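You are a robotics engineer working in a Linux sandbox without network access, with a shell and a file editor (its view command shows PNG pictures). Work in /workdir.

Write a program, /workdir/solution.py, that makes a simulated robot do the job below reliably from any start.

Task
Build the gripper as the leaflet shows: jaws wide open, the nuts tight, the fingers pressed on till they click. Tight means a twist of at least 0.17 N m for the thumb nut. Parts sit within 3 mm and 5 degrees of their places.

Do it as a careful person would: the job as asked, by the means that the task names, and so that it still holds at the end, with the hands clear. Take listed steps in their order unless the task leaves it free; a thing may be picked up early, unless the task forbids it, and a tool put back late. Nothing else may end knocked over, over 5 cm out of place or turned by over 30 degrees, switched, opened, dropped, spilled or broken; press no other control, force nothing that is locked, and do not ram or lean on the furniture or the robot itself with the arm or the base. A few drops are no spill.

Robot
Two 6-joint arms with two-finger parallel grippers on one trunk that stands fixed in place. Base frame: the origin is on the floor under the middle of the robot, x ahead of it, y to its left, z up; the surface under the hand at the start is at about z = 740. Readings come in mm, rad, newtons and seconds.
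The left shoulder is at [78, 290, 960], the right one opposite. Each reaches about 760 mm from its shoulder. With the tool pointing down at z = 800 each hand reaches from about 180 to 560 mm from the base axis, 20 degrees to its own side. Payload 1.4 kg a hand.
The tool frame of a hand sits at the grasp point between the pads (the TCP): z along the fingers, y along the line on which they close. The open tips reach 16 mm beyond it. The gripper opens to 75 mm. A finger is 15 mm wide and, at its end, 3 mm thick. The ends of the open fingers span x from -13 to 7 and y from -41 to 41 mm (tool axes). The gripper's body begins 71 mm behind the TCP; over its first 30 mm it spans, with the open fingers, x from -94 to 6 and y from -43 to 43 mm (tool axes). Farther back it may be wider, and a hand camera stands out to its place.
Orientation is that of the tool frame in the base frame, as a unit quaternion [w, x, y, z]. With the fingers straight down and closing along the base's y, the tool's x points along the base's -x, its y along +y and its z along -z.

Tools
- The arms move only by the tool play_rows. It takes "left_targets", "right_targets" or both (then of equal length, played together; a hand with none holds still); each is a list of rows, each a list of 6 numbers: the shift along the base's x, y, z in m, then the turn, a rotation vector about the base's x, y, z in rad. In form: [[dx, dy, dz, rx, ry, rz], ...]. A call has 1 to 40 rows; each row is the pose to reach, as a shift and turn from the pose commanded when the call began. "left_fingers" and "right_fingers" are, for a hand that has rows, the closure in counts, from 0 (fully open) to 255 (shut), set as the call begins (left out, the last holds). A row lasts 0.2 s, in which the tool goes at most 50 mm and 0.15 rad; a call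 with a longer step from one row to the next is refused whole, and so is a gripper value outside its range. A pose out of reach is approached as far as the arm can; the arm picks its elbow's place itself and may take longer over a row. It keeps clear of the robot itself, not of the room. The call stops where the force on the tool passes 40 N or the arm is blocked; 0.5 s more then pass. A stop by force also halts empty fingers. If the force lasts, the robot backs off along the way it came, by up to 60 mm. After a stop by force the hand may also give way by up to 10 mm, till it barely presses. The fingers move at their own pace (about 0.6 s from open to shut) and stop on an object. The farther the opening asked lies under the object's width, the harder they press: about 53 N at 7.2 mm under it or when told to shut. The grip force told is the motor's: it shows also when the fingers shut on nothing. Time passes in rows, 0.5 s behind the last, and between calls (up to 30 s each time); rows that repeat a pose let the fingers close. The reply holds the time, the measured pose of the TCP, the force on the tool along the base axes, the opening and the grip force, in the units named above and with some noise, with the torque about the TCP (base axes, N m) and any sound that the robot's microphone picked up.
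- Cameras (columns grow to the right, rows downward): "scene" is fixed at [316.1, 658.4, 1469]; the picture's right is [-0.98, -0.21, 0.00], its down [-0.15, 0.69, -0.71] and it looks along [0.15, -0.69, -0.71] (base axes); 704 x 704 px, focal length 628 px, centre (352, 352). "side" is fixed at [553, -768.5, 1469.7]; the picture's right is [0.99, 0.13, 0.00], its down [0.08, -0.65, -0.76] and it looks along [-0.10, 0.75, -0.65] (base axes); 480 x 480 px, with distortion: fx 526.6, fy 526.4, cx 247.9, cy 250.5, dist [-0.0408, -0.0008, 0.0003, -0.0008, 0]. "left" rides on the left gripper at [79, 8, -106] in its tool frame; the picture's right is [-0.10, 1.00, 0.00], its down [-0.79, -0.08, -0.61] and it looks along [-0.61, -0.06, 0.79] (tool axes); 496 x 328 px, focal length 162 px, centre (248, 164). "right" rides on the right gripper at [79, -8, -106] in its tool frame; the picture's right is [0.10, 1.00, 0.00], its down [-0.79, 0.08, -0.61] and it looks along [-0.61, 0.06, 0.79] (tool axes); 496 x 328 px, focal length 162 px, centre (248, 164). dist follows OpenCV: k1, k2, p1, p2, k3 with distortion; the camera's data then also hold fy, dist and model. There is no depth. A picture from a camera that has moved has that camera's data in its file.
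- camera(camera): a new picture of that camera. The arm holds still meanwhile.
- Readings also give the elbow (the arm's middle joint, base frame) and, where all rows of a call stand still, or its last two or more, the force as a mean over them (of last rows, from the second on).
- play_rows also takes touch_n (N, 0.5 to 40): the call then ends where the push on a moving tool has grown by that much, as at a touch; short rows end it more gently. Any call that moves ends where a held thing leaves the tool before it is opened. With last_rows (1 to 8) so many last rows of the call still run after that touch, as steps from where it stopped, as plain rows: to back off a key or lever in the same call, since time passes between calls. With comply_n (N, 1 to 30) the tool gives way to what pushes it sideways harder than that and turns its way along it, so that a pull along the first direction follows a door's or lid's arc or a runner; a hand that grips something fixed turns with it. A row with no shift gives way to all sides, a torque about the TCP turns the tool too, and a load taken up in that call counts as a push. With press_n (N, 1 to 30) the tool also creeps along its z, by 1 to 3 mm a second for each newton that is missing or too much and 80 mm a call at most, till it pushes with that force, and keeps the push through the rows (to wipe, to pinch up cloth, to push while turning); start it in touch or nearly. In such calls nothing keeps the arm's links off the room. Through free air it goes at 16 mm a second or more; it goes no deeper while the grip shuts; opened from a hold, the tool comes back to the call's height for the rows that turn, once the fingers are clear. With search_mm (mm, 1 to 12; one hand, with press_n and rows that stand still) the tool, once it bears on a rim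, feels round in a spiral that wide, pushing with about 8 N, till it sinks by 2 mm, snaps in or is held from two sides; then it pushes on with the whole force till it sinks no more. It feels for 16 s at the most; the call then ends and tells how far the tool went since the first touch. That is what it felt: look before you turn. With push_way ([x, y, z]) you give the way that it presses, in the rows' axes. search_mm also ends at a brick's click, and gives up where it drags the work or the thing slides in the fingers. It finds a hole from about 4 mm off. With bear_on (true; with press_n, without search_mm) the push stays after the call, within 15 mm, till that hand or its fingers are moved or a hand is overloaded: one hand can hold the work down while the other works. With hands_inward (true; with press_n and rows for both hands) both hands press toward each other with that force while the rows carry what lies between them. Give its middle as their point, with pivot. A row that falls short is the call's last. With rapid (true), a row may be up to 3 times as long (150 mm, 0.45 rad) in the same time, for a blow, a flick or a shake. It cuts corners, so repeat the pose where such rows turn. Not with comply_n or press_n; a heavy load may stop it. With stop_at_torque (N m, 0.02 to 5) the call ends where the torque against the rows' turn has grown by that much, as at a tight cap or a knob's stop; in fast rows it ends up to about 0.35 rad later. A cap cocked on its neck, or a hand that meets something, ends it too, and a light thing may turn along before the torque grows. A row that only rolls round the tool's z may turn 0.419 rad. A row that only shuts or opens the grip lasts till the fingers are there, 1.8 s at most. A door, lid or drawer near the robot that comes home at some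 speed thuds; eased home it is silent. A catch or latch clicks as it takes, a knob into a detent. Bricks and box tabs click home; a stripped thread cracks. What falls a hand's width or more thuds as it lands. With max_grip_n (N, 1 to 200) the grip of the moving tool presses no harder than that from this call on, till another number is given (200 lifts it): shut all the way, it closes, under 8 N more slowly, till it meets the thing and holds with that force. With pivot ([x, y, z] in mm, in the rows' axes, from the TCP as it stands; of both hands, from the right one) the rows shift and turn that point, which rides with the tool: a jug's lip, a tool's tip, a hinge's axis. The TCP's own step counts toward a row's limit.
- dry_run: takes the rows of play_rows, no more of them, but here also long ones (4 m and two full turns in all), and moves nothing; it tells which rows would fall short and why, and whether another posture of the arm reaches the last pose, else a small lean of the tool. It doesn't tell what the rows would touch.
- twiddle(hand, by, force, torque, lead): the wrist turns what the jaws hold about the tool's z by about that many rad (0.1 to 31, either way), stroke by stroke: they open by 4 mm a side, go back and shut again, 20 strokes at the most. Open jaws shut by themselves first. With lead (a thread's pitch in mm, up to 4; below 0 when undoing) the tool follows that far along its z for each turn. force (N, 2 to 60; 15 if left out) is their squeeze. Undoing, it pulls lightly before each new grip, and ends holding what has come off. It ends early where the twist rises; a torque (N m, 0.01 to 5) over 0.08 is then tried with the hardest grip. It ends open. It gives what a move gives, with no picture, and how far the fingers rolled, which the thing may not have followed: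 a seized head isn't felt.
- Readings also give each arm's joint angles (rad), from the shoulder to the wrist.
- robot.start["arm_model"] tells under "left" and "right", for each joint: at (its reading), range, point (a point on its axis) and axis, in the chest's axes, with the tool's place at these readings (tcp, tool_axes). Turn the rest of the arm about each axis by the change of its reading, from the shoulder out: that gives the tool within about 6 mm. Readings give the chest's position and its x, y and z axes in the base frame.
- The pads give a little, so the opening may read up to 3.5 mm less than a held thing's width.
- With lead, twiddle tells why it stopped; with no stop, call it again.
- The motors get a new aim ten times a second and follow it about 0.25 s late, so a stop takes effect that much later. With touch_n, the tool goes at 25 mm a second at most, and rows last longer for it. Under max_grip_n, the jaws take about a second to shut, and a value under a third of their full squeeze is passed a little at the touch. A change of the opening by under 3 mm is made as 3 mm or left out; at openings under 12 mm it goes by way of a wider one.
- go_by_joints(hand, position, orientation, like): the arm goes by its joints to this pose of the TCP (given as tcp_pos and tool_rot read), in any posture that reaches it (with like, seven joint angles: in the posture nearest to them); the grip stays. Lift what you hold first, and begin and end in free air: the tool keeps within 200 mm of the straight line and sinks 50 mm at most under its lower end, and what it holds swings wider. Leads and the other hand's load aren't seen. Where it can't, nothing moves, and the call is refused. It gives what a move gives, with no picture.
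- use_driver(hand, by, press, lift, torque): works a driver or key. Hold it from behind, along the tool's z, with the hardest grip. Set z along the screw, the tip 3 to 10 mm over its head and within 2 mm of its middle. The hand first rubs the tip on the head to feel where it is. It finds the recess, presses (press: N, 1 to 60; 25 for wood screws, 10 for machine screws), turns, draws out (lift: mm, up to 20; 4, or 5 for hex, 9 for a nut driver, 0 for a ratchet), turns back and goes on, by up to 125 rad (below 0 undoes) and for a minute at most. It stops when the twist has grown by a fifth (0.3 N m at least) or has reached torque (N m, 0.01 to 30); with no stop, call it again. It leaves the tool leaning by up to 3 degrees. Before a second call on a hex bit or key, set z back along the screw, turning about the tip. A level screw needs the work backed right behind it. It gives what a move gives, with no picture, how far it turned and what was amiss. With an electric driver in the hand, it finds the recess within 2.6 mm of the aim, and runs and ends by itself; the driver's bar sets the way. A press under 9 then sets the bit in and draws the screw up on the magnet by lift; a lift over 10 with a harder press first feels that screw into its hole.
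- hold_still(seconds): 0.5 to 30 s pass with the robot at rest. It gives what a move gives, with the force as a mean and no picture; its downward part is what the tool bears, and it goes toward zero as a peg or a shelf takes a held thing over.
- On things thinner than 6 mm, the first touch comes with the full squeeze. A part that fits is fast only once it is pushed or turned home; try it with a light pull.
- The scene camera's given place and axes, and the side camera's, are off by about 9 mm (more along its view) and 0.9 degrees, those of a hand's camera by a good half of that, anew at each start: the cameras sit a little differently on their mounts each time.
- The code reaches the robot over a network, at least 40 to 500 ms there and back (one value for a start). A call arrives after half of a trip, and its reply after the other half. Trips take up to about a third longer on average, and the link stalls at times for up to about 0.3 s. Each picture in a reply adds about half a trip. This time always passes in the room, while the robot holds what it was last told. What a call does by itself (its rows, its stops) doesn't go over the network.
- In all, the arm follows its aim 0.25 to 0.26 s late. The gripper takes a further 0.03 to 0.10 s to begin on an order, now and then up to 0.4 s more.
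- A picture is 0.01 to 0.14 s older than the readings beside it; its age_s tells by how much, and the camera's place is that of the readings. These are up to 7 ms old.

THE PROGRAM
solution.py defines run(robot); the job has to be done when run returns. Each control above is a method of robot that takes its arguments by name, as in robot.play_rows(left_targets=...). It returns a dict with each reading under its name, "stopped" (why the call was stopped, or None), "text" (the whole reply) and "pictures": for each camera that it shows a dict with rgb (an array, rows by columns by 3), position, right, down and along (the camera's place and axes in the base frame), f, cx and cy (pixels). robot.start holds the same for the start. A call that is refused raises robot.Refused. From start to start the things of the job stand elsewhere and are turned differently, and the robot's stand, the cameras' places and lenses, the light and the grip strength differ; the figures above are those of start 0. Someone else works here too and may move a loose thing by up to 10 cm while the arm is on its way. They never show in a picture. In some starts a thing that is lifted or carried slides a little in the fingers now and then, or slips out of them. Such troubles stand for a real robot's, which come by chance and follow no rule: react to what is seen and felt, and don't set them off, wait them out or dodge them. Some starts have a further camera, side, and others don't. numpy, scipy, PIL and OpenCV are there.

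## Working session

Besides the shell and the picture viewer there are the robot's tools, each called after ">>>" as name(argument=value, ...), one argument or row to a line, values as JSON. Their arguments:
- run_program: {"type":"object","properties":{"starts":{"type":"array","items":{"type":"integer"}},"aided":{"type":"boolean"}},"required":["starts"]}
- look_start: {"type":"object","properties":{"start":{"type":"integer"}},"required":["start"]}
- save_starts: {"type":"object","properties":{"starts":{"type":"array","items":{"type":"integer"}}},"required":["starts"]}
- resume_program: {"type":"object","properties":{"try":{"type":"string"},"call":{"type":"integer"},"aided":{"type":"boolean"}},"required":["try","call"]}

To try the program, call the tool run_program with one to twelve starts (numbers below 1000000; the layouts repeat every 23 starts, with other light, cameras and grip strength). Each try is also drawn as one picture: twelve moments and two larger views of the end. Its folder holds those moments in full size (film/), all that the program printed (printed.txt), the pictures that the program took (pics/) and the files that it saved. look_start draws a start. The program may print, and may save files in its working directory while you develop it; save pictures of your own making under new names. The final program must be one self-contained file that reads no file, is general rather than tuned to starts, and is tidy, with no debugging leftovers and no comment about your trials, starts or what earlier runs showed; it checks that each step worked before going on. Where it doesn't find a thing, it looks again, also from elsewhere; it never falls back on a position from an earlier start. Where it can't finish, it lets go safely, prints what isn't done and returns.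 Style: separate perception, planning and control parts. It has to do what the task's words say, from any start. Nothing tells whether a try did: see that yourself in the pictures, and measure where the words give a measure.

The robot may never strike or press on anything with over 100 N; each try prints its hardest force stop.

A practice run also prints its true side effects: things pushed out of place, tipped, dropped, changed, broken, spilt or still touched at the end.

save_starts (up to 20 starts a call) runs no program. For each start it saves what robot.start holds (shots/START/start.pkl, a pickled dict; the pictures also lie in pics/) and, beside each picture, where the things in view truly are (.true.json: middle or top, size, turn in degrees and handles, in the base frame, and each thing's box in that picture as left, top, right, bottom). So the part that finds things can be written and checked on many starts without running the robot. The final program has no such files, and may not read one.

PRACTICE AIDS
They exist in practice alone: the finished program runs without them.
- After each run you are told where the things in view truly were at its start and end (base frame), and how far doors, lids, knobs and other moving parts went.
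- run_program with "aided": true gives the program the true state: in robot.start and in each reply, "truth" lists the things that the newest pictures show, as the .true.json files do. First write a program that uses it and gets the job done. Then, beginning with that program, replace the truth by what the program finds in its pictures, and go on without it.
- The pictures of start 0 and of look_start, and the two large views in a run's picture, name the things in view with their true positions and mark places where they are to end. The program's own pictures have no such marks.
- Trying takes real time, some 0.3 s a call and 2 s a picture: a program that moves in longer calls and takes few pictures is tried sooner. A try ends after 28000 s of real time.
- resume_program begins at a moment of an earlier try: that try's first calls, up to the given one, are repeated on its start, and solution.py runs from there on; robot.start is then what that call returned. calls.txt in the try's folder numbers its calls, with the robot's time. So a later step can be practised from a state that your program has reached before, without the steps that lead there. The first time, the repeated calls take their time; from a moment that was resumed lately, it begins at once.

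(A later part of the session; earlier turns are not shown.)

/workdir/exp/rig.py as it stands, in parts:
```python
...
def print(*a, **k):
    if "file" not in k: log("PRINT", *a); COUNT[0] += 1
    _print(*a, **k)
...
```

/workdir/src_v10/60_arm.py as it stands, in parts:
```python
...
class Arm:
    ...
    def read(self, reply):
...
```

View /workdir/v/a.png

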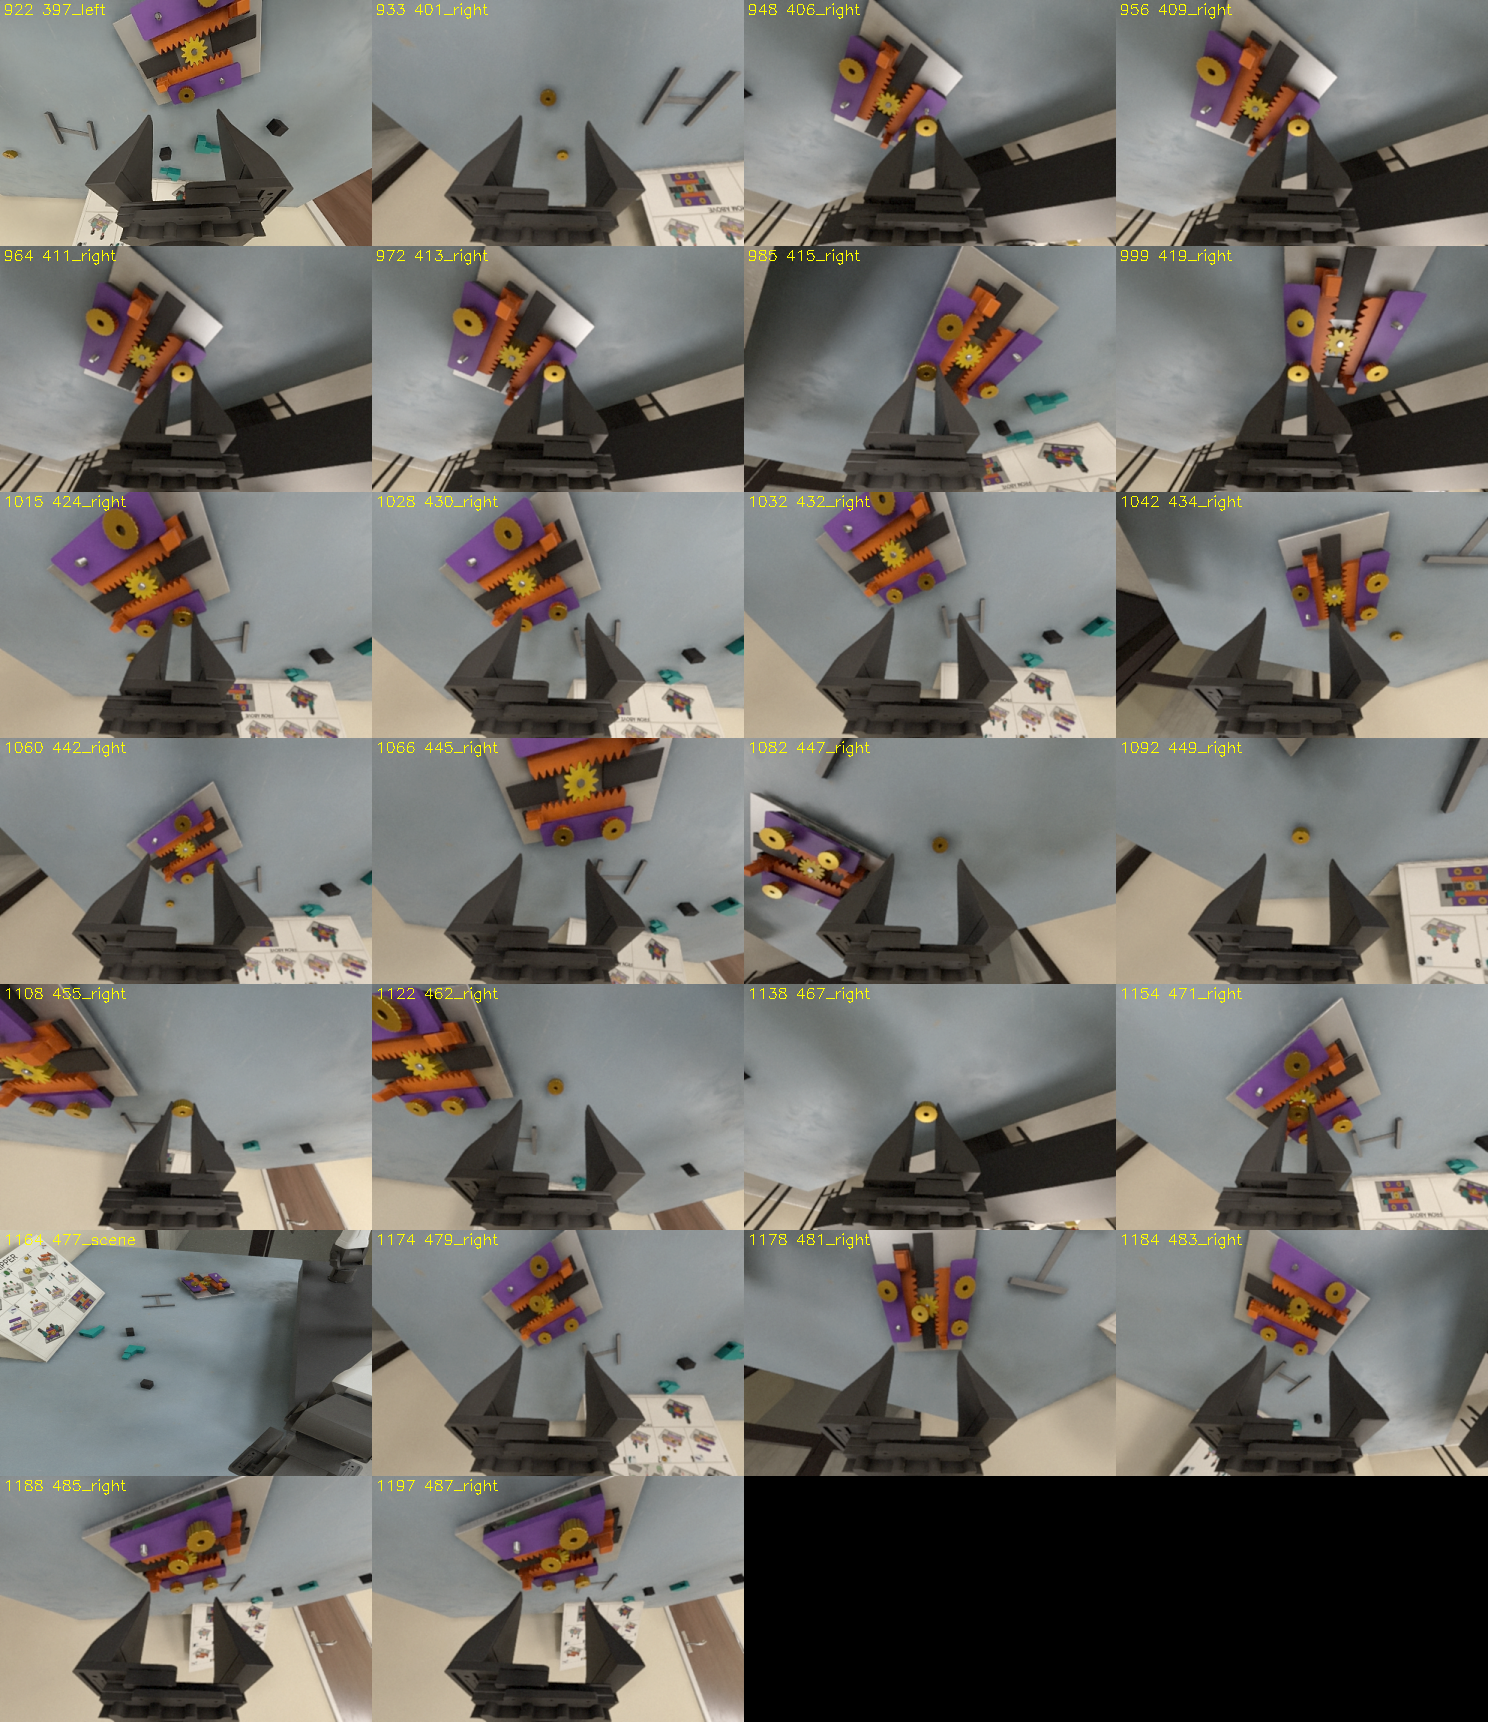

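```bash
cd /workdir && grep -h "first turn" runs/030_start127/full.txt runs/030_start128/full.txt | head -3; python3 - <<'EOF'
import glob,re,numpy as np
rows=[]
for f in sorted(glob.glob('runs/02[358]_*/full.txt')+glob.glob('runs/030_*/full.txt')):
    L=open(f).read().split('\n')
    for i,l in enumerate(L):
        if 'first turn' in l:
            v=[float(x) for x in re.findall(r'-?\d+\.?\d*',l.split('first turn')[1])]
            prev=[x for x in L[max(0,i-12):i] if ' seen ' in x or x.startswith('seen')]
            s=[float(x) for x in re.findall(r'-?\d+\.?\d*',prev[-1].split('seen')[1])] if prev else [np.nan]*3
            nxt=' '.join(x.split()[1] if len(x.split())>1 else '' for x in L[i+1:i+4])
            rows.append((f.split('/')[1],l.split()[0],s[2],v[:3],v[6:9],v[9:12],nxt))
print(len(rows))
h=np.array([r[3][2] for r in rows]);s=np.array([r[2] for r in rows])
print('after',np.round(np.nanpercentile(h,[0,5,25,50,75,95,100]),1),'before',np.round(np.nanpercentile(s,[0,5,25,50,75,95,100]),1))
for r in rows:
    if r[3][2]>7.3 or np.hypot(*r[3][:2])>1.5: print(r)
EOF
grep -c "palm is not seen" runs/02[358]_*/printed.txt runs/03[01]_*/printed.txt | grep -v ":0"
```

```text
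 724 first turn [ -0.3   0.4   6.4  -0.8   1.  171.3] [-0.1  2.6  3.8] [-0.34 -0.04  0.06]
 937 first turn [ -0.3   1.6   6.5  -1.6   0.2 164.2] [0.8 2.7 4.4] [-0.1  -0.1   0.04]
1156 first turn [ -0.1   0.6   6.7  -1.   -0.2 165.8] [1.7 2.7 3.5] [-0.42  0.24  0.07]
184
after [3.9 4.7 5.6 6.  6.3 6.7 8.2] before [3.7 5.2 6.5 6.8 7.2 7.8 9.1]
('023_start100', '1404', 6.9, [1.7, 0.8, 6.2], [1.2, -1.4, 5.3], [-0.34, -0.19, 0.04], 'palm rack rack')
('023_start111', '1272', 6.2, [0.9, 1.3, 6.5], [0.7, 0.2, 4.0], [-0.44, -0.29, 0.03], 'palm rack rack')
('023_start113', '1375', 7.0, [1.7, 0.1, 6.1], [1.7, -0.2, 5.0], [-0.28, -0.15, 0.03], 'palm rack rack')
('023_start92', '959', 6.0, [0.7, 1.4, 6.6], [2.0, -0.7, 5.9], [-0.22, -0.03, 0.04], 'palm rack rack')
('023_start94', '1273', 6.6, [1.0, 1.5, 5.9], [1.8, -0.4, 4.9], [-0.33, -0.06, 0.1], 'palm rack rack')
('023_start96', '804', 7.0, [-1.1, 1.8, 6.7], [0.0, 0.5, 4.4], [0.36, -0.41, 0.05], 'palm rack rack')
('023_start98', '920', 7.6, [-1.5, 0.3, 6.0], [1.3, 2.1, 4.3], [-0.02, 0.01, 0.07], 'palm rack rack')
('025_start103', '910', 6.8, [-0.4, 1.5, 6.0], [1.1, 1.8, 4.6], [-0.1, 0.02, 0.06], 'palm rack rack')
('025_start103', '1169', 7.5, [0.6, 1.6, 7.0], [1.5, -1.6, 5.8], [-0.09, 0.04, 0.05], 'palm rack rack')
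('025_start108', '983', 6.7, [-1.5, 0.5, 6.2], [1.8, 2.4, 4.0], [-0.02, 0.02, 0.04], 'palm rack rack')
('025_start108', '1210', 7.7, [-1.7, 0.4, 6.3], [0.1, 2.6, 4.0], [-0.08, -0.09, 0.03], 'palm rack rack')
('025_start114', '1095', 6.4, [-0.6, 1.4, 6.2], [0.2, 2.5, 3.7], [0.0, -0.25, 0.02], 'palm rack rack')
('025_start95', '913', 7.1, [0.9, 1.6, 6.8], [1.1, 0.2, 5.2], [-0.3, -0.21, 0.02], 'palm rack rack')
('025_start99', '480', 8.9, [-0.9, 1.3, 8.2], [0.4, 3.0, 3.5], [0.03, -0.15, 0.05], 'palm rack rack')
('025_start99', '694', 7.2, [-1.1, 1.5, 6.4], [0.4, 1.1, 4.4], [0.29, -0.27, 0.07], 'palm rack rack')
('028_start118', '770', 6.7, [1.7, 0.5, 6.7], [1.1, 0.6, 4.5], [-0.35, -0.17, 0.03], 'palm rack rack')
('028_start118', '1296', 6.7, [1.6, 0.9, 6.6], [2.5, -1.2, 3.2], [-0.26, 0.0, 0.08], 'palm rack rack')
('028_start119', '814', 7.0, [-1.4, 0.6, 5.7], [1.8, 2.4, 5.3], [0.0, -0.11, 0.03], 'palm rack rack')
('028_start119', '1074', 6.8, [1.5, 0.4, 5.9], [1.0, 1.2, 4.9], [-0.21, -0.18, 0.05], 'palm rack rack')
('028_start122', '1036', 6.8, [-0.5, 1.9, 6.3], [0.9, 2.7, 5.5], [-0.03, -0.06, 0.04], 'palm rack rack')
('028_start123', '1373', 6.6, [1.7, 0.7, 5.9], [-0.2, -0.5, 4.4], [-0.31, -0.16, 0.05], 'palm rack rack')
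('028_start124', '1430', 6.4, [1.6, 0.7, 5.7], [1.0, -1.2, 5.8], [-0.1, 0.0, 0.03], 'palm rack rack')
('028_start126', '1367', 6.8, [1.0, 1.5, 7.1], [1.2, -0.8, 5.5], [-0.23, -0.18, 0.05], 'palm rack rack')
('030_start128', '937', 7.1, [-0.3, 1.6, 6.5], [0.8, 2.7, 4.4], [-0.1, -0.1, 0.04], 'palm rack rack')
('030_start128', '1399', 6.1, [-0.2, 1.5, 6.6], [1.3, 1.6, 4.3], [-0.03, -0.2, 0.03], 'palm rack rack')
('030_start131', '984', 8.7, [-1.3, 1.1, 8.2], [1.3, 2.4, 5.0], [0.04, -0.16, 0.06], 'palm rack rack')
('030_start135', '1128', 6.0, [0.1, 1.7, 6.1], [2.7, 0.5, 4.9], [-0.11, 0.02, 0.02], 'palm rack rack')
('030_start135', '1414', 6.6, [0.1, 1.7, 5.7], [1.7, -1.2, 4.9], [-0.06, 0.09, 0.06], 'palm rack rack')
('030_start138', '1058', 6.9, [0.9, 1.3, 6.5], [2.6, -0.8, 2.8], [-0.08, 0.03, 0.05], 'palm rack rack')
runs/030_start127/printed.txt:1
runs/031_start141/printed.txt:2
```

```bash
cd /workdir && cat src/60_arm.py
```

```text
# ======================================================================================
# Control, part 1: one arm with soft, sticky joints, its hand and its camera.
# ======================================================================================

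FRICTION = np.array([6, 25, 13, 13, 11, 12]) / 1000
SAG = np.array([0, 4, 3.5, 0, 0, 0]) / 1000
BACKLASH = np.array([2.5, 0, 0, 0, 2.5, 0]) / 1000
STIFFNESS = np.array([80, 80, 80, 12, 10, 10]) * 1000.0
RUN_UP = np.array([-18, 0, 0, 0, 36, -24]) / 1000
RUN_UP_HEIGHT = 24.0
WIDEST = 75.0
HARD_PUSH = 21.0  # N; beyond it the robot may drop its command unasked, which a call that stands still shows


class Arm:
    """Poses that go in and out are true ones: `errors` holds the offsets of the joints and of the tool."""

    def __init__(self, robot, name):
        self.robot, self.name, self.side = robot, name, SIDES[name]
        self.errors, self.direction, self.pushing = np.zeros(12), np.zeros(6), 0
        self.lead = {1: FRICTION - SAG, -1: -FRICTION - SAG}
        self.shunned = []  # tool poses at which a step has failed
        self.clicks, self.popped, self.weight = 0, False, 0.0
        self.read(robot.start)
        self.mount = inverse(self.tool()) @ camera_pose(robot.start["pictures"][name])
        self.command, self.in_step, self.partner = self.tool(), False, None

    def read(self, reply):
        angles, side = reply[self.name + "_joint angles"], self.side
        rounded = np.array([-side * angles[0], angles[1], angles[3], angles[4], side * (angles[5] - math.pi / 2), -side * angles[6]])
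        miss = reply[self.name + "_tcp_pos"] - forward(side, rounded)[:3, 3]
        self.joints = rounded + np.linalg.lstsq(jacobian(side, rounded)[:3], miss, rcond=0.05)[0]
        self.opening = reply[self.name + "_grip_width"]
        self.force = np.array(reply.get(self.name + "_mean force", reply[self.name + "_ft_force"]))
        self.torque = np.array(reply[self.name + "_ft_torque"])
        self.stopped = reply.get("stopped")
        for sound in str(reply.get("heard", "")).split(","):
            clicked = "snap" in sound or "click" in sound
            self.clicks, self.popped = self.clicks + clicked, "pop" in sound or self.popped and not clicked
        self.fell_short = "out of reach" in reply.get("text", "")

    def tool(self, errors=None):
        errors = self.errors if errors is None else errors
        return forward(self.side, self.joints + errors[:6] - BACKLASH * self.direction) @ twist(errors[6:])

    def solve(self, tools):
        return backward(self.side, tools @ inverse(twist(self.errors[6:]))) - self.errors[:6]

    def place_of(self, joints):
        return forward(self.side, joints + self.errors[:6]) @ twist(self.errors[6:])

    def picture(self):
        tool = self.tool()
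        picture = Picture(self.robot.camera(camera=self.name)["pictures"][self.name], tool @ self.mount, self)
        picture.hand = hand_bodies(self.side, self.opening, tool)
        return picture

    def deflection(self, joints, force, torque=(0, 0, 0)):
        """How far the joints' commands must lead for the tool to exert a force in N and a torque in N m."""
        return jacobian(self.side, joints).T @ np.r_[force, 1000 * np.asarray(torque)] / STIFFNESS

    def neutral(self):
        """The command under which the arm, with the weight that it carries, stays where it is."""
        return forward(self.side, self.joints - SAG + self.deflection(self.joints, self.weight * UP))

    def felt_command(self):
        """The command as the motors' load tells it, to within a centimetre or two."""
        return forward(self.side, self.joints - self.deflection(self.joints, self.force, self.torque))

    def lose_step(self, command):
        """The robot has changed the command by itself, to about this one."""
        self.command = command
        self.in_step = self.partner.in_step = False

    def get_in_step(self):
        """In free air: give an absolute command, so that the command is known exactly again."""
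        if not self.in_step:
            here = self.neutral()
            x, y, z, w = Rotation.from_matrix(here[:3, :3]).as_quat().tolist()
            try:
                self.read(self.robot.go_by_joints(hand=self.name, position=here[:3, 3].tolist(), orientation=[w, x, y, z]))
                self.command, self.in_step = here, True
            except self.robot.Refused:
                self.command = self.felt_command()

    def play(self, poses, opening=None, **options):
        """Send commanded poses as rows. Tells whether all of them were played."""
        rows, last, pace = [], self.command, 3 if options.get("rapid") else 1
        for goal in poses:
            step = displacement(last, goal)
            count = 1 + int(max(norm(step[:3]) / 48, norm(step[3:]) / 0.145) / pace)
            rows, last = rows + [blend(last, goal, (i + 1) / count) for i in range(count)], goal
        if opening is not None:
            options[self.name + "_fingers"] = int(np.clip(round(255 * (1 - opening / WIDEST)), 0, 255))
        for first in range(0, len(rows), 40):
            chunk = rows[first:first + 40]
            options[self.name + "_targets"] = [(displacement(self.command, row) / (1000, 1000, 1000, 1, 1, 1)).tolist() for row in chunk]
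            self.read(self.robot.play_rows(**options))
            self.command = chunk[-1]
            if self.stopped:
                self.lose_step(forward(self.side, self.joints))
                return False
            if self.fell_short or self.pushing > HARD_PUSH and gap(self.command, self.felt_command()) > 40:
                self.lose_step(self.felt_command())
                return False
        return True

    def follow(self, path, opening=None, pushes=None, **options):
        """Move the joints through a path, one row each; the commands lead by the friction and by the `pushes` in N."""
        last, lead, poses = self.resting(), -SAG, []
        for joints, push in zip(path, pushes or [0] * len(path)):
            moving = np.abs(joints - last) > 5e-4
            self.direction = np.where(moving, np.sign(joints - last), self.direction)
            lead = np.where(moving, np.where(self.direction > 0, self.lead[1], self.lead[-1]), lead)
            poses.append(forward(self.side, joints + BACKLASH * self.direction + lead + self.deflection(joints, (self.weight - push) * UP)))
            last = joints
        done = self.play(poses, opening, **options)
        self.pushing = pushes[-1] if pushes and done else 0
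        return done

    def line(self, target, start=None, step=35.0):
        """The joint path of a straight move."""
        start = self.tool() if start is None else start
        way = displacement(start, target)
        count = 1 + int(max(norm(way[:3]) / step, norm(way[3:]) / 0.11))
        return self.reachable([blend(start, target, (i + 1) / count) for i in range(count)])

    def reachable(self, tools):
        path = self.solve(np.array(tools))
        return [joints for joints, room in zip(path, leeway(path + self.errors[:6])) if room > -0.1]

    def descent(self, target, clear, beyond=0.0):
        """A joint path down onto a pose. All joints have a run-up, and from the height `clear` on it is straight."""
        heights = np.r_[np.linspace(clear + RUN_UP_HEIGHT, clear, 5), np.linspace(clear, -beyond, 2 + int((clear + beyond) / 6))[1:]]
        path = self.solve(np.array([raised(target, height) for height in heights]))
        path += RUN_UP * ramp(heights, clear, clear + RUN_UP_HEIGHT)[:, None]
        return list(path[~np.isnan(path).any(1)])

    def land(self, target, clear=0.0, beyond=0.0, lead_in=None, opening=None):
        """Come down on a pose in one steady move, which lets the joints slide rather than stick and slip."""
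        path = self.descent(target, clear, beyond)
        if not path:
            return False
        if lead_in is None:
            lift = max(0, target[2, 3] + clear - self.tool()[2, 3])
            above = raised(self.tool(), lift)
            lead_in = self.line(above, step=12) * int(lift > 2) + self.line(self.place_of(path[0]), above)
        return self.follow(lead_in + path + path[-1:], opening)

    def learn_friction(self, target):
        """After a landing in free air: take part of each joint's miss into its lead."""
        miss = np.clip(self.resting() - self.solve(target), -0.008, 0.008)
        for sign in (1, -1):
            self.lead[sign] = self.lead[sign] - 0.25 * np.nan_to_num(miss) * (self.direction == sign)

    def overtravel(self):
        """How far to aim beyond a contact to be sure of a light push in spite of the shoulder's friction."""
        slopes = jacobian(self.side, self.joints)[:3]
        stiffness = norm(np.linalg.solve(slopes / STIFFNESS @ slopes.T, UP))
        return min(0.02 * norm(apply(self.tool(), -TOOL_OFFSET) - shoulder(self.side)), 7 / stiffness)

    def resting(self):
        return self.joints - BACKLASH * self.direction

    def push(self, force, joints=None, opening=None, **options):
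        """Change the downward push to `force` in steps of 4 N, with the joints aimed at one place."""
        if self.pushing > HARD_PUSH and not self.play([self.command] * 2):
            self.pushing = 0
            return False
        pushes = list(np.linspace(self.pushing, force, 2 + int(abs(force - self.pushing) / 4))[1:]) + [force] * 2
        return self.follow([self.resting() if joints is None else joints] * len(pushes), opening, pushes, **options)

    def relax(self):
        """Bring the command back to where the arm rests; a sudden change would make the hand jump."""
        if self.pushing > 9:
            self.push(4)
        self.pushing = 0
        return self.play([blend(self.command, self.neutral(), share) for share in (0.25, 0.5, 0.75, 1)])

    def set_jaws(self, opening, **options):
        return self.play([self.command] * 3, opening, **options)
```

```bash
cd /workdir && cat src/50_world.py
```

```text
# ======================================================================================
# Perception, part 3: what is known of the table, and how far off the arms' readings are.
# ======================================================================================

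ARM_ERRORS = np.r_[np.array([15, 15, 15, 40, 40, 40]) / 1000, 3, 3, 3, np.ones(3) * 1.5 * DEG]
ARM_NOISE = np.r_[np.array([1.2, 1.2, 1.2, 2, 2, 2]) / 1000, 0.25, 0.25, 0.25, np.ones(3) * 0.1 * DEG]


def fit_mount(arm, data):
    """Fit a hand's own jaws in a picture by its camera; the fit's pose is how far off the camera's given place makes them seem."""
    picture, bodies, turned = Picture(data, arm.mount), hand_bodies(arm.side, arm.opening), arm.mount[:3, :3]
    axes = np.eye(6)
    axes[:3, :3], axes[:3, 3:] = turned, np.cross(np.eye(3), arm.mount[:3, 3])
    prior = axes @ spread((3, 3, 6), 0.35) @ axes.T
    seeds = [pose(turned @ shift) for shift in itertools.product((-6, 0, 6), (-8, -4, 0, 4, 8), (-12, -4, 4, 12))]
    tries = sorted((fit_pose(picture, bodies, seed, prior, search=6, reaches=(8, 5, 3)) for seed in seeds), key=lambda fit: -fit.agreement)
    return max((fit_pose(picture, bodies, fit.pose, prior, reaches=(3, 3)) for fit in tries[:6]), key=lambda fit: fit.agreement)


class Calibration:
    """A Kalman filter over the palm's place on the table (x, y, turn) and the errors of both arms."""

    def __init__(self, arms):
        self.slices = {arm: slice(3 + 12 * i, 15 + 12 * i) for i, arm in enumerate(arms)}
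        self.state = np.zeros(3 + 12 * len(arms))
        self.covariance = np.diag(np.r_[np.zeros(3), np.tile(ARM_ERRORS, len(arms))] ** 2)

    def palm(self, state=None):
        x, y, turn = (self.state if state is None else state)[:3]
        return pose((x, y, TABLE_Z), rot_z(turn))

    def move_palm(self, frame):
        """Take the palm to be at about this pose, with no trust in it."""
        self.state[:3] = *frame[:2, 3], heading(frame[:, 0])
        self.covariance[:3], self.covariance[:, :3] = 0, 0
        self.unsettle(40)

    def unsettle(self, shift):
        """The palm may have been pushed by about so many mm."""
        self.covariance[:3, :3] += np.diag([shift, shift, shift / 80]) ** 2

    def update(self, arm, seen, covariance):
        """Take in the palm's pose in the frame of the arm's camera."""
        def miss(state):
            return untwist(inverse(arm.tool(state[self.slices[arm]]) @ arm.mount @ seen) @ self.palm(state))

        state = self.state
        for _ in range(2):
            now = miss(state)
            slope = np.array([miss(state + step) - now for step in 1e-4 * np.eye(len(state))]).T / 1e-4
            wobble = slope[:, self.slices[arm]] * ARM_NOISE
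            total = slope @ self.covariance @ slope.T + wobble @ wobble.T + 4 * covariance
            gain = self.covariance @ slope.T @ np.linalg.inv(total)
            news = now + slope @ (self.state - state)
            state = self.state - gain @ news
        surprise = news @ np.linalg.solve(total, news)
        if surprise < 40:
            self.state, self.covariance = state, self.covariance - gain @ slope @ self.covariance
            for each, part in self.slices.items():
                each.errors = state[part]
        return surprise


class Part:
    """A part of the kit. Its pose is in the base frame while it is loose, and in the palm's once it is fitted."""

    def __init__(self, kind, frame, perched=False):
        self.kind, self.pose, self.shape = kind, frame, SHAPES[kind]
        self.perched = perched  # it lies on or against something
        self.missed = False  # the last look or grip at its place did not find it
        self.fast = kind not in ("nut", "finger", "pad")  # once fitted, it needs no more pressing or turning
        self.efforts = self.tightenings = 0  # strokes or pushes that it has had at its place, and attempts to tighten it

    def middle(self):
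        return apply(self.pose, self.shape.middle)

    def overlaps(self, other):
        core = self.shape.middle + (self.shape.high - self.shape.low) * np.array(list(itertools.product((-0.3, 0, 0.3), repeat=3)))
        local = apply(inverse(other.pose) @ self.pose, core)
        return ((local > other.shape.low) & (local < other.shape.high)).all(1).mean() > 0.25

    def rest(self):
        """The index of the way in which it lies, and the turn of its own frame with which it lies so."""
        def unlike(index, turn):
            lying = RESTS[self.kind][index][0]
            tilt = norm((self.pose @ turn)[2, :3] - lying[2, :3])
            return round(tilt + abs(apply(lying, self.shape.middle)[2] - self.middle()[2]) / 100, 3)

        return min(itertools.product(range(len(RESTS[self.kind])), SYMMETRIES[self.kind]), key=lambda pair: unlike(*pair))

    def lay(self, frame):
        """Take it to lie on the table as near to this pose as it can."""
        self.pose, self.perched = frame, False
        index, turn = self.rest()
        lying = RESTS[self.kind][index][0] @ inverse(turn)
        self.pose = pose((*self.middle()[:2], 0), rot_z(heading((frame @ inverse(lying))[:, 0]))) @ lying
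        return self


class World:
    def __init__(self, arms):
        self.calibration = Calibration(arms)
        self.loose, self.fitted, self.stand, self.leaflet = [], [], None, None
        self.missing = {}  # for each kind of which a part has to be looked for: where it was last
        self.strayed = set()  # kinds of which a part has fallen, so that it may lie any way up
        self.phantoms = []  # poses at which a perched part was found and then not confirmed

    @property
    def palm(self):
        return self.calibration.palm()

    def on_palm(self, kind):
        return [part for part in self.fitted if part.kind == kind]

    def assembly(self, kinds=tuple(SHAPES)):
        return [(PALM, np.eye(4))] + [(part.shape, part.pose) for part in self.fitted if part.kind in kinds]

    def bodies(self, *without):
        palm = self.palm
        built = [(PALM, palm)] + [(part.shape, palm @ part.pose) for part in self.fitted if part not in without]
        loose = [(part.shape, part.pose) for part in self.loose if part not in without]
        return built * all(part.kind != "palm" for part in without) + loose + [(STAND, self.stand)] * (self.stand is not None)

    def terrain(self, *without, reserved=()):
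        return Terrain(self.bodies(*without) + list(reserved) + [(LEAFLET, self.leaflet)] * (self.leaflet is not None))

    def open_places(self, kind):
        """The places for a kind of part, in the palm's frame, that are still empty."""
        if kind in BEARERS:
            bearer, offset = BEARERS[kind]
            places = [part.pose @ offset for part in self.on_palm(bearer)]
        else:
            places = PLACES[kind]
        return [place for place in places if all(gap(part.pose, place) > 20 for part in self.on_palm(kind))]

    def see_palm(self, arm, picture, others=()):
        """The palm's pose as this picture shows it, or None. It also refines the calibration."""
        def hidden_by(frame, firm):
            return list(others) + [(part.shape, frame @ part.pose) for part in self.fitted if part.kind not in firm]

        palm, firm = self.palm, ("wheel", "keeper")
        fit = fit_pose(picture, self.assembly(firm), palm, spread(3, 1), hidden_by(palm, firm), search=10, reaches=(5, 3, 2), tries=2)
        if not fit.good(0.72, 50):
            found = find_palm(picture, self.assembly(), others, near=palm).pose
            fit = max(fit, fit_pose(picture, self.assembly(firm), found, spread(3, 1), hidden_by(found, firm)), key=lambda fit: fit.agreement)
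        if not fit.good(0.55 if gap(fit.pose, palm) < 6 else 0.62, 50):
            return None
        fit = fit_pose(picture, self.assembly(firm[:1]), fit.pose, spread(1.5, 0.7), hidden_by(fit.pose, firm[:1]), reaches=(2, 2))
        seen = inverse(picture.camera) @ fit.pose
        if self.calibration.update(arm, seen, fit.covariance) >= 40:
            self.calibration.move_palm(fit.pose)
            self.calibration.update(arm, seen, fit.covariance)
        picture.camera, picture.hand = arm.tool() @ arm.mount, hand_bodies(arm.side, arm.opening, arm.tool())
        log("palm", arm.name, round(fit.agreement, 2), fit.samples, untwist(inverse(self.palm) @ picture.camera @ seen) * (1, 1, 1, 57, 57, 57))
        return picture.camera @ seen

    def lay(self, part, frame):
        """Take a loose part to lie near this pose: on the table or, if it is a keeper, on the stand's rails."""
        part.lay(frame)
        if part.kind == "keeper" and self.stand is not None:
            local = inverse(self.stand) @ part.pose
            if abs(local[0, 3]) < 18 and abs(local[1, 3]) < 48 and abs(wrap(heading(local[:, 0]), HALF)) < 0.4:
                part.pose[2, 3] = TABLE_Z + STAND_HEIGHT
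        return part

    def see_lying(self, picture, part, others):
        """Fit a loose part near its known place; None unless it is there."""
        index, _ = part.rest()
        scale = picture.f / max(apply(inverse(picture.camera), part.middle())[2], 1)
        others = self.bodies(part) + list(others)
        if scale < (0.7 if part.perched else 1 / COARSEST) or look_at(picture, part.shape, part.pose, others)[0] < 0.5:
            return None
        doubt = on_table(part.pose, 10, 5 if part.kind == "keeper" else 2, 0.5, 8 if RESTS[part.kind][index][1] else 0.01)
        if part.perched:
            doubt = on_table(part.pose, 6, 5, 8, 8)
        fit = fit_pose(picture, [(part.shape, np.eye(4))], part.pose, doubt, others, search=min(24, 22 * scale), reaches=(6, 4, 2), tries=3)
        for seed in rivals(part.kind, fit.pose, part.kind in self.strayed) * (not part.perched):
            rival = fit_pose(picture, [(part.shape, np.eye(4))], seed, on_table(seed, 6, 2, 0.5, 8), others, reaches=(4, 3, 2))
            fit = rival if rival.good(fit.agreement + 0.05 * (part.kind == "pad")) else fit
        likeness = look_at(picture, part.shape, fit.pose, others)[1]
        part.missed = not fit.good(0.6) or likeness < 0.3
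        if part.missed:
            log("missed", part.kind, part.middle(), fit.agreement, fit.samples, likeness)
            if likeness < 0.15 and scale > 0.6:
                self.forget(part)
            return None
        if part.kind == "nut" and part.kind in self.strayed and index < 2 and not part.perched and scale > 0.75:
            fit = settle_way_up(picture, fit, others)
        if part.perched:
            part.pose = fit.pose
        else:
            self.lay(part, fit.pose)
        return fit

    def forget(self, part):
        if part in self.loose:
            self.loose.remove(part)
            self.phantoms += [part.pose] * part.perched

    def lose(self, part, place):
        """The part has fallen, or is not as it was thought to be."""
        self.fitted, self.loose = ([each for each in parts if each is not part] for parts in (self.fitted, self.loose))
        self.missing[part.kind] = place
        self.strayed.add(part.kind)

    def known_bodies(self):
        return [body for body in self.bodies() if not any(part.missed and body[1] is part.pose for part in self.loose)]

    def known(self, kind):
        return sum(part.kind == kind and not part.missed for part in self.loose + self.fitted)

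    def see_loose(self, picture, others=()):
        """Bring the loose parts up to date with a picture. Gives the fits of the known parts that it shows."""
        fits = {part: self.see_lying(picture, part, others) for part in list(self.loose)}
        habit = {kind: 0.03 if kind in self.strayed else 0.15 for kind in COUNTS}
        for kinds in ([kind for kind in COUNTS if kind != "pad"], ["pad"]):
            for kind, fit in find_parts(picture, self.known_bodies() + [(PALM_SURROUND, self.palm)] + list(others), kinds, habit):
                part = self.lay(Part(kind, fit.pose), fit.pose)
                self.add(part, [each for each in fits if fits[each]])
                fits[part] = fit
            self.merge_twins(fits)
            self.place_stand()
        return fits

    def merge_twins(self, fits):
        """Two parts of a kind at one place are one part; the better fit stays."""
        ranked = sorted(self.loose, key=lambda part: -fits[part].agreement if fits.get(part) else 0)
        for better, worse in itertools.combinations(ranked, 2):
            if better.kind == worse.kind and better in self.loose and worse in self.loose and worse.overlaps(better):
                log("twin", worse.kind, worse.middle())
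                self.loose.remove(worse)
                fits[worse] = None

    def see_perched(self, picture, kind):
        fit = find_perched(picture, self.known_bodies(), kind, self.phantoms[-3:])
        if fit:
            log("perched", kind, fit.agreement, fit.samples, fit.detail, fit.pose[2, :3])
            self.add(Part(kind, fit.pose, perched=True), [part for part in self.loose if not part.missed])

    def add(self, new, confirmed):
        """Take in a part that was found; it replaces one of its kind that cannot be where it was thought to be."""
        kin = [part for part in self.loose if part.kind == new.kind]
        complete = len(kin) + len(self.on_palm(new.kind)) >= COUNTS[new.kind]
        doubtful = [part for part in kin if part not in confirmed and (gap(part.pose, new.pose) < 30 or complete and part.missed)]
        log("found", new.kind, new.rest()[0], new.middle(), len(doubtful))
        if doubtful:
            self.loose.remove(min(doubtful, key=lambda part: gap(part.pose, new.pose)))
        self.loose.append(new)

    def place_stand(self):
        """The stand is under the two keepers as long as they lie side by side."""
        keepers = [part for part in self.loose if part.kind == "keeper" and not part.perched]
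        if len(keepers) == 2 and abs(gap(keepers[0].pose, keepers[1].pose) - 2 * STAND_OFFSET) < 6:
            across = keepers[1].middle() - keepers[0].middle()
            self.stand = pose((*(keepers[0].middle() + across / 2)[:2], TABLE_Z), rot_z(heading(across) + math.pi / 2))
            for keeper in keepers:
                keeper.pose[2, 3] = TABLE_Z + STAND_HEIGHT

    def see_fitted(self, picture, palm, part, others=(), slack=1.0, search=True):
        """Fit a part on the palm near its known place; the fit's pose is in the palm's frame."""
        doubt = {"pinion": spread(0.15 * slack, (0.1, 0.1, 8)), "rack": spread((3, 0.4 * slack, 0.2 * slack), (0.3, 0.2, 0.3)),
                 "finger": spread((2, 0.7 * slack, 0.7 * slack), slack), "nut": spread((0.4, 0.4, 0.8 * slack), 0.4 * slack),
                 "pad": spread((0.8, 0.8, 1.3 * slack), 0.4 * slack)}.get(part.kind, spread(0.4 * slack, 0.4 * slack))
        others = [(PALM, palm)] + [(each.shape, palm @ each.pose) for each in self.fitted if each is not part] + list(others)
        fit = fit_pose(picture, [(part.shape, np.eye(4))], palm @ part.pose, doubt, others,
                       search={"rack": 14, "pad": 12}.get(part.kind, 0) * search, reaches=(4, 3, 2), tries=3)
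        fit.share, fit.likeness = look_at(picture, part.shape, fit.pose, others)
        fit.pose = inverse(palm) @ fit.pose
        log("fitted", part.kind, fit.agreement, fit.samples, fit.share, fit.likeness, untwist(inverse(part.pose) @ fit.pose) * (1, 1, 1, 57, 57, 57))
        return fit

    def rack_of(self, part):
        """The rack with which a fitted part slides, or None."""
        side = part.pose[1, 3] if part.kind == "rack" else part.pose[0, 3] * (part.kind in BEARERS)
        return next((rack for rack in self.on_palm("rack") if rack.pose[1, 3] * side > 0), None)

    def slide_rack(self, rack, travel):
        offset = np.array([np.sign(rack.pose[1, 3]) * travel - rack.pose[0, 3], 0, 0])
        for part in self.fitted:
            if self.rack_of(part) is rack:
                part.pose = shifted(part.pose, offset)

    def see_racks(self, picture, palm, others=()):
        """Find how far out the racks are. Where the keepers hide much of one, the other tells, for the pinion couples them."""
        seen = {}
        for rack in self.on_palm("rack"):
            group = [part for part in self.fitted if self.rack_of(part) is rack and part.fast and part.kind != "pad"]
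            around = [(PALM, palm)] + [(part.shape, palm @ part.pose) for part in self.fitted if part not in group] + list(others)
            bodies = [(part.shape, np.eye(4) if part is rack else BEARERS["finger"][1]) for part in group]
            fit = fit_pose(picture, bodies, palm @ rack.pose, spread((3, 0.4, 0.2), (0.3, 0.2, 0.3)), around, search=14, reaches=(4, 3, 2), tries=3)
            travel = travel_of(inverse(palm) @ fit.pose)
            log("rack", fit.agreement, fit.samples, travel)
            if fit.good(0.5, 30) and travel < RACK_STOP + 1.5:
                seen[rack] = fit.agreement, travel
        if seen:
            surest = max(seen.values())[1]
            for rack in self.on_palm("rack"):
                credible = rack in seen and (abs(seen[rack][1] - surest) < RACK_PLAY + 1.2 or not self.on_palm("keeper"))
                self.slide_rack(rack, seen[rack][1] if credible else np.clip(travel_of(rack.pose), surest - RACK_PLAY, surest + RACK_PLAY))


def travel_of(rack):
    """How far out a rack in the palm's frame is; the jaws are wide open at RACK_STOP."""
    return rack[0, 3] * np.sign(rack[1, 3])
```

```bash
cd /workdir && cat build.py; echo ------; cat ed.py; echo ------; ls *.py | tr '\n' ' '; ls src; grep -n "palm_misses" src/*.py; grep -n "def gap" -A4 src/10_geometry.py
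```

```text
"""build.py            final file;   build.py dev [state.pkl] ['extra code']   with the logging rig"""
import sys,glob,re
src=''.join(open(f).read() for f in sorted(glob.glob('/workdir/src/[0-9]*.py')))
if sys.argv[1:]:
    src+=open('/workdir/exp/rig.py').read()
    for a in sys.argv[2:]: src+=f'RESUME = {"/workdir/"+a!r}\n' if a.endswith('.pkl') else open(a).read() if a.endswith('.py') else a+'\n'
else: src=re.sub(r'^ *(log|keep|checkpoint)\(.*\n','',src,flags=re.M)
compile(src,'solution.py','exec');open('/workdir/solution.py','w').write(src);print(len(src.splitlines()),'lines')
------
def sub(f,a,b,n=1):
    s=open('/workdir/src/'+f).read(); assert s.count(a)>=1,(f,a)
    assert n!=1 or s.count(a)==1,(f,a,s.count(a))
    open('/workdir/src/'+f,'w').write(s.replace(a,b))
def cut(f,start,end,new=''):
    s=open('/workdir/src/'+f).read(); i=s.index(start); j=s.index(end,i) if end else len(s); open('/workdir/src/'+f,'w').write(s[:i]+new+s[j:]); return s[i:j]
------
build.py cs.py dev.py e1.py e2.py e3.py e4.py e5.py e50.py e51.py e6.py e_v10.py e_v10b.py e_v8.py e_v9.py e_v9b.py ed.py fake.py leaf.py models0.py refit.py show.py solution.py t1.py t10.py t11.py t12.py t13.py t14.py t15.py t16.py t17.py t18.py t19.py t2.py t20.py t21.py t22.py t23.py t24.py t25.py t26.py t27.py t28.py t29.py t3.py t30.py t31.py t32.py t33.py t34.py t35.py t36.py t37.py t38.py t39.py t4.py t40.py t41.py t42.py t43.py t44.py t5.py t50.py t51.py t52.py t53.py t54.py t55.py t56.py t57.py t58.py t59.py t6.py t60.py t61.py t62.py t63.py t64.py t65.py t66.py t67.py t68.py t69.py t7.py t70.py t71.py t72.py t73.py t74.py t75.py t76.py t77.py t78.py t8.py t9.py tm.py tools.py truth.py undef.py 10_geometry.py
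20_shape.py
30_parts.py
35_kinematics.py
40_vision.py
45_detect.py
50_world.py
55_plan.py
60_arm.py
70_skills.py
75_fitting.py
80_job.py
src/70_skills.py:51:        self.load, self.scene_correction, self.palm_misses = None, np.eye(4), 0
src/70_skills.py:166:        self.palm_misses = 0 if palm is not None else self.palm_misses + 1
src/80_job.py:190:        if world.missing.pop("palm", None) is not None or self.palm_misses > 1:
src/80_job.py:191:            self.palm_known, self.palm_placed, self.palm_misses = False, False, 0
96:def gap(first, second):
97-    """Horizontal distance between two poses."""
98-    return norm(first[:2, 3] - second[:2, 3])
99-
100-
```

```bash
cd /workdir && cat exp/rig.py; for r in runs/030_*; do echo $r $(grep -m1 "first turn" $r/full.txt | cut -c1-5); done; grep -n "checkpoint\|state" runs/030_start131/full.txt | head -5
```

```text
# ---------------------------------------------------------------- development only
import pickle, time, traceback, sys, io
np.set_printoptions(precision=1, suppress=True, linewidth=200)
LOG, SHOTS, NOW, SPY = [], [], [0.0], [None]
OUT, LIMIT, COUNT = [], [2400, 7], [0]
def log(*a):
    if not a: return
    print("%4.0f" % NOW[0], *[round(float(x), 2) if isinstance(x, (float, np.floating)) else (np.array2string(x, precision=2) if isinstance(x, np.ndarray) and np.abs(x).max(initial=0) < 1 else x) for x in a], flush=True, file=OUT[0])
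_print = print
def print(*a, **k):
    if "file" not in k: log("PRINT", *a); COUNT[0] += 1
    _print(*a, **k)
class Spy:
    def __init__(s, robot):
        s.r, s.start, s.Refused, s.truth, s.n = robot, robot.start, robot.Refused, robot.start.get("truth"), 0
    def __getattr__(s, name):
        def call(**kw):
            t0 = time.time(); o = getattr(s.r, name)(**kw)
            s.n += 1
            NOW[0] = o.get("time_s", NOW[0])
            if o.get("truth"): s.truth = o["truth"]
            LOG.append(dict(name=name, kw=kw, o={k: v for k, v in o.items() if k != "pictures"}, n=s.n, t0=t0, t1=time.time()))
            if o.get("stopped"): log("STOP", s.n, name, o["stopped"][:110])
            extra = [k for k in o if k not in KEYS and not k.startswith(("left", "right", "stop"))]
            if extra: log("call", s.n, name, str({k: o[k] for k in extra})[:250])
            return o
        return call
KEYS = {"arm_model", "stopped", "text", "time_s", "chest position", "chest axes", "truth", "pictures", "taken"}
NAMED = dict(SHAPES, stand=STAND)
def keep(tag, picture, arm, bodies, **kw):
    if picture is None: return
    names = {id(v): k for k, v in NAMED.items()}
    SHOTS.append(dict(tag=tag, png=cv2.imencode(".png", picture.rgb.astype(np.uint8))[1], camera=picture.camera, f=picture.f, cx=picture.centre[0] + .5, cy=picture.centre[1] + .5, time=NOW[0], n=SPY[0].n,
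                      hand=arm and (arm.side, arm.opening, arm.tool()), bodies=[(names[id(s)], f.copy()) for s, f in bodies], truth=SPY[0].truth, **kw))
    log("pic", len(SHOTS) - 1, tag)
def dump():
    pickle.dump(dict(log=LOG, shots=SHOTS), open("log.pkl", "wb"))
class Saver(pickle.Pickler):
    def persistent_id(s, o):
        if o is SPY[0]: return ("robot", "")
        if isinstance(o, Shape): return ("shape", [k for k, v in NAMED.items() if v is o][0])
        if isinstance(o, type) and globals().get(o.__name__) is o and o.__module__ == Shape.__module__: return ("class", o.__name__)
class Loader(pickle.Unpickler):
    def persistent_load(s, p): return SPY[0] if p[0] == "robot" else NAMED[p[1]] if p[0] == "shape" else globals()[p[1]]
def checkpoint(builder):
    import os; os.makedirs("states", exist_ok=True)
    with open("states/%d.pkl" % SPY[0].n, "wb") as f: Saver(f).dump(builder)
    if NOW[0] > LIMIT[0] or COUNT[0] > LIMIT[1]: raise RuntimeError("dev limit")
    log("-- checkpoint", SPY[0].n, builder.to_do()[:1], "cpu", round(time.process_time()))
RESUME = None
final_run = run
def run(robot):
    SPY[0] = spy = Spy(robot); OUT[:] = [open('full.txt', 'w')]
    try:
        if RESUME:
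            spy.n = int(RESUME.split("/")[-1][:-4]); builder = Loader(open(RESUME, "rb")).load(); builder.work()
        else: final_run(spy)
    except Exception:
        log(traceback.format_exc()); _print('END', traceback.format_exc().strip().splitlines()[-1][:80])
    dump()
runs/030_start127
runs/030_start128 724
runs/030_start129 706
runs/030_start131 738
runs/030_start132 668
runs/030_start133 647
runs/030_start134 542
runs/030_start135 608
runs/030_start136 690
runs/030_start137 595
runs/030_start138 564
runs/030_start139 661
3:  11 -- checkpoint 6 ['palm'] cpu 1
67: 133 -- checkpoint 51 ['palm'] cpu 19
104: 239 -- checkpoint 92 ['palm'] cpu 25
105: 239 -- checkpoint 92 ['wheel'] cpu 26
121: 272 -- checkpoint 106 ['wheel'] cpu 28
```

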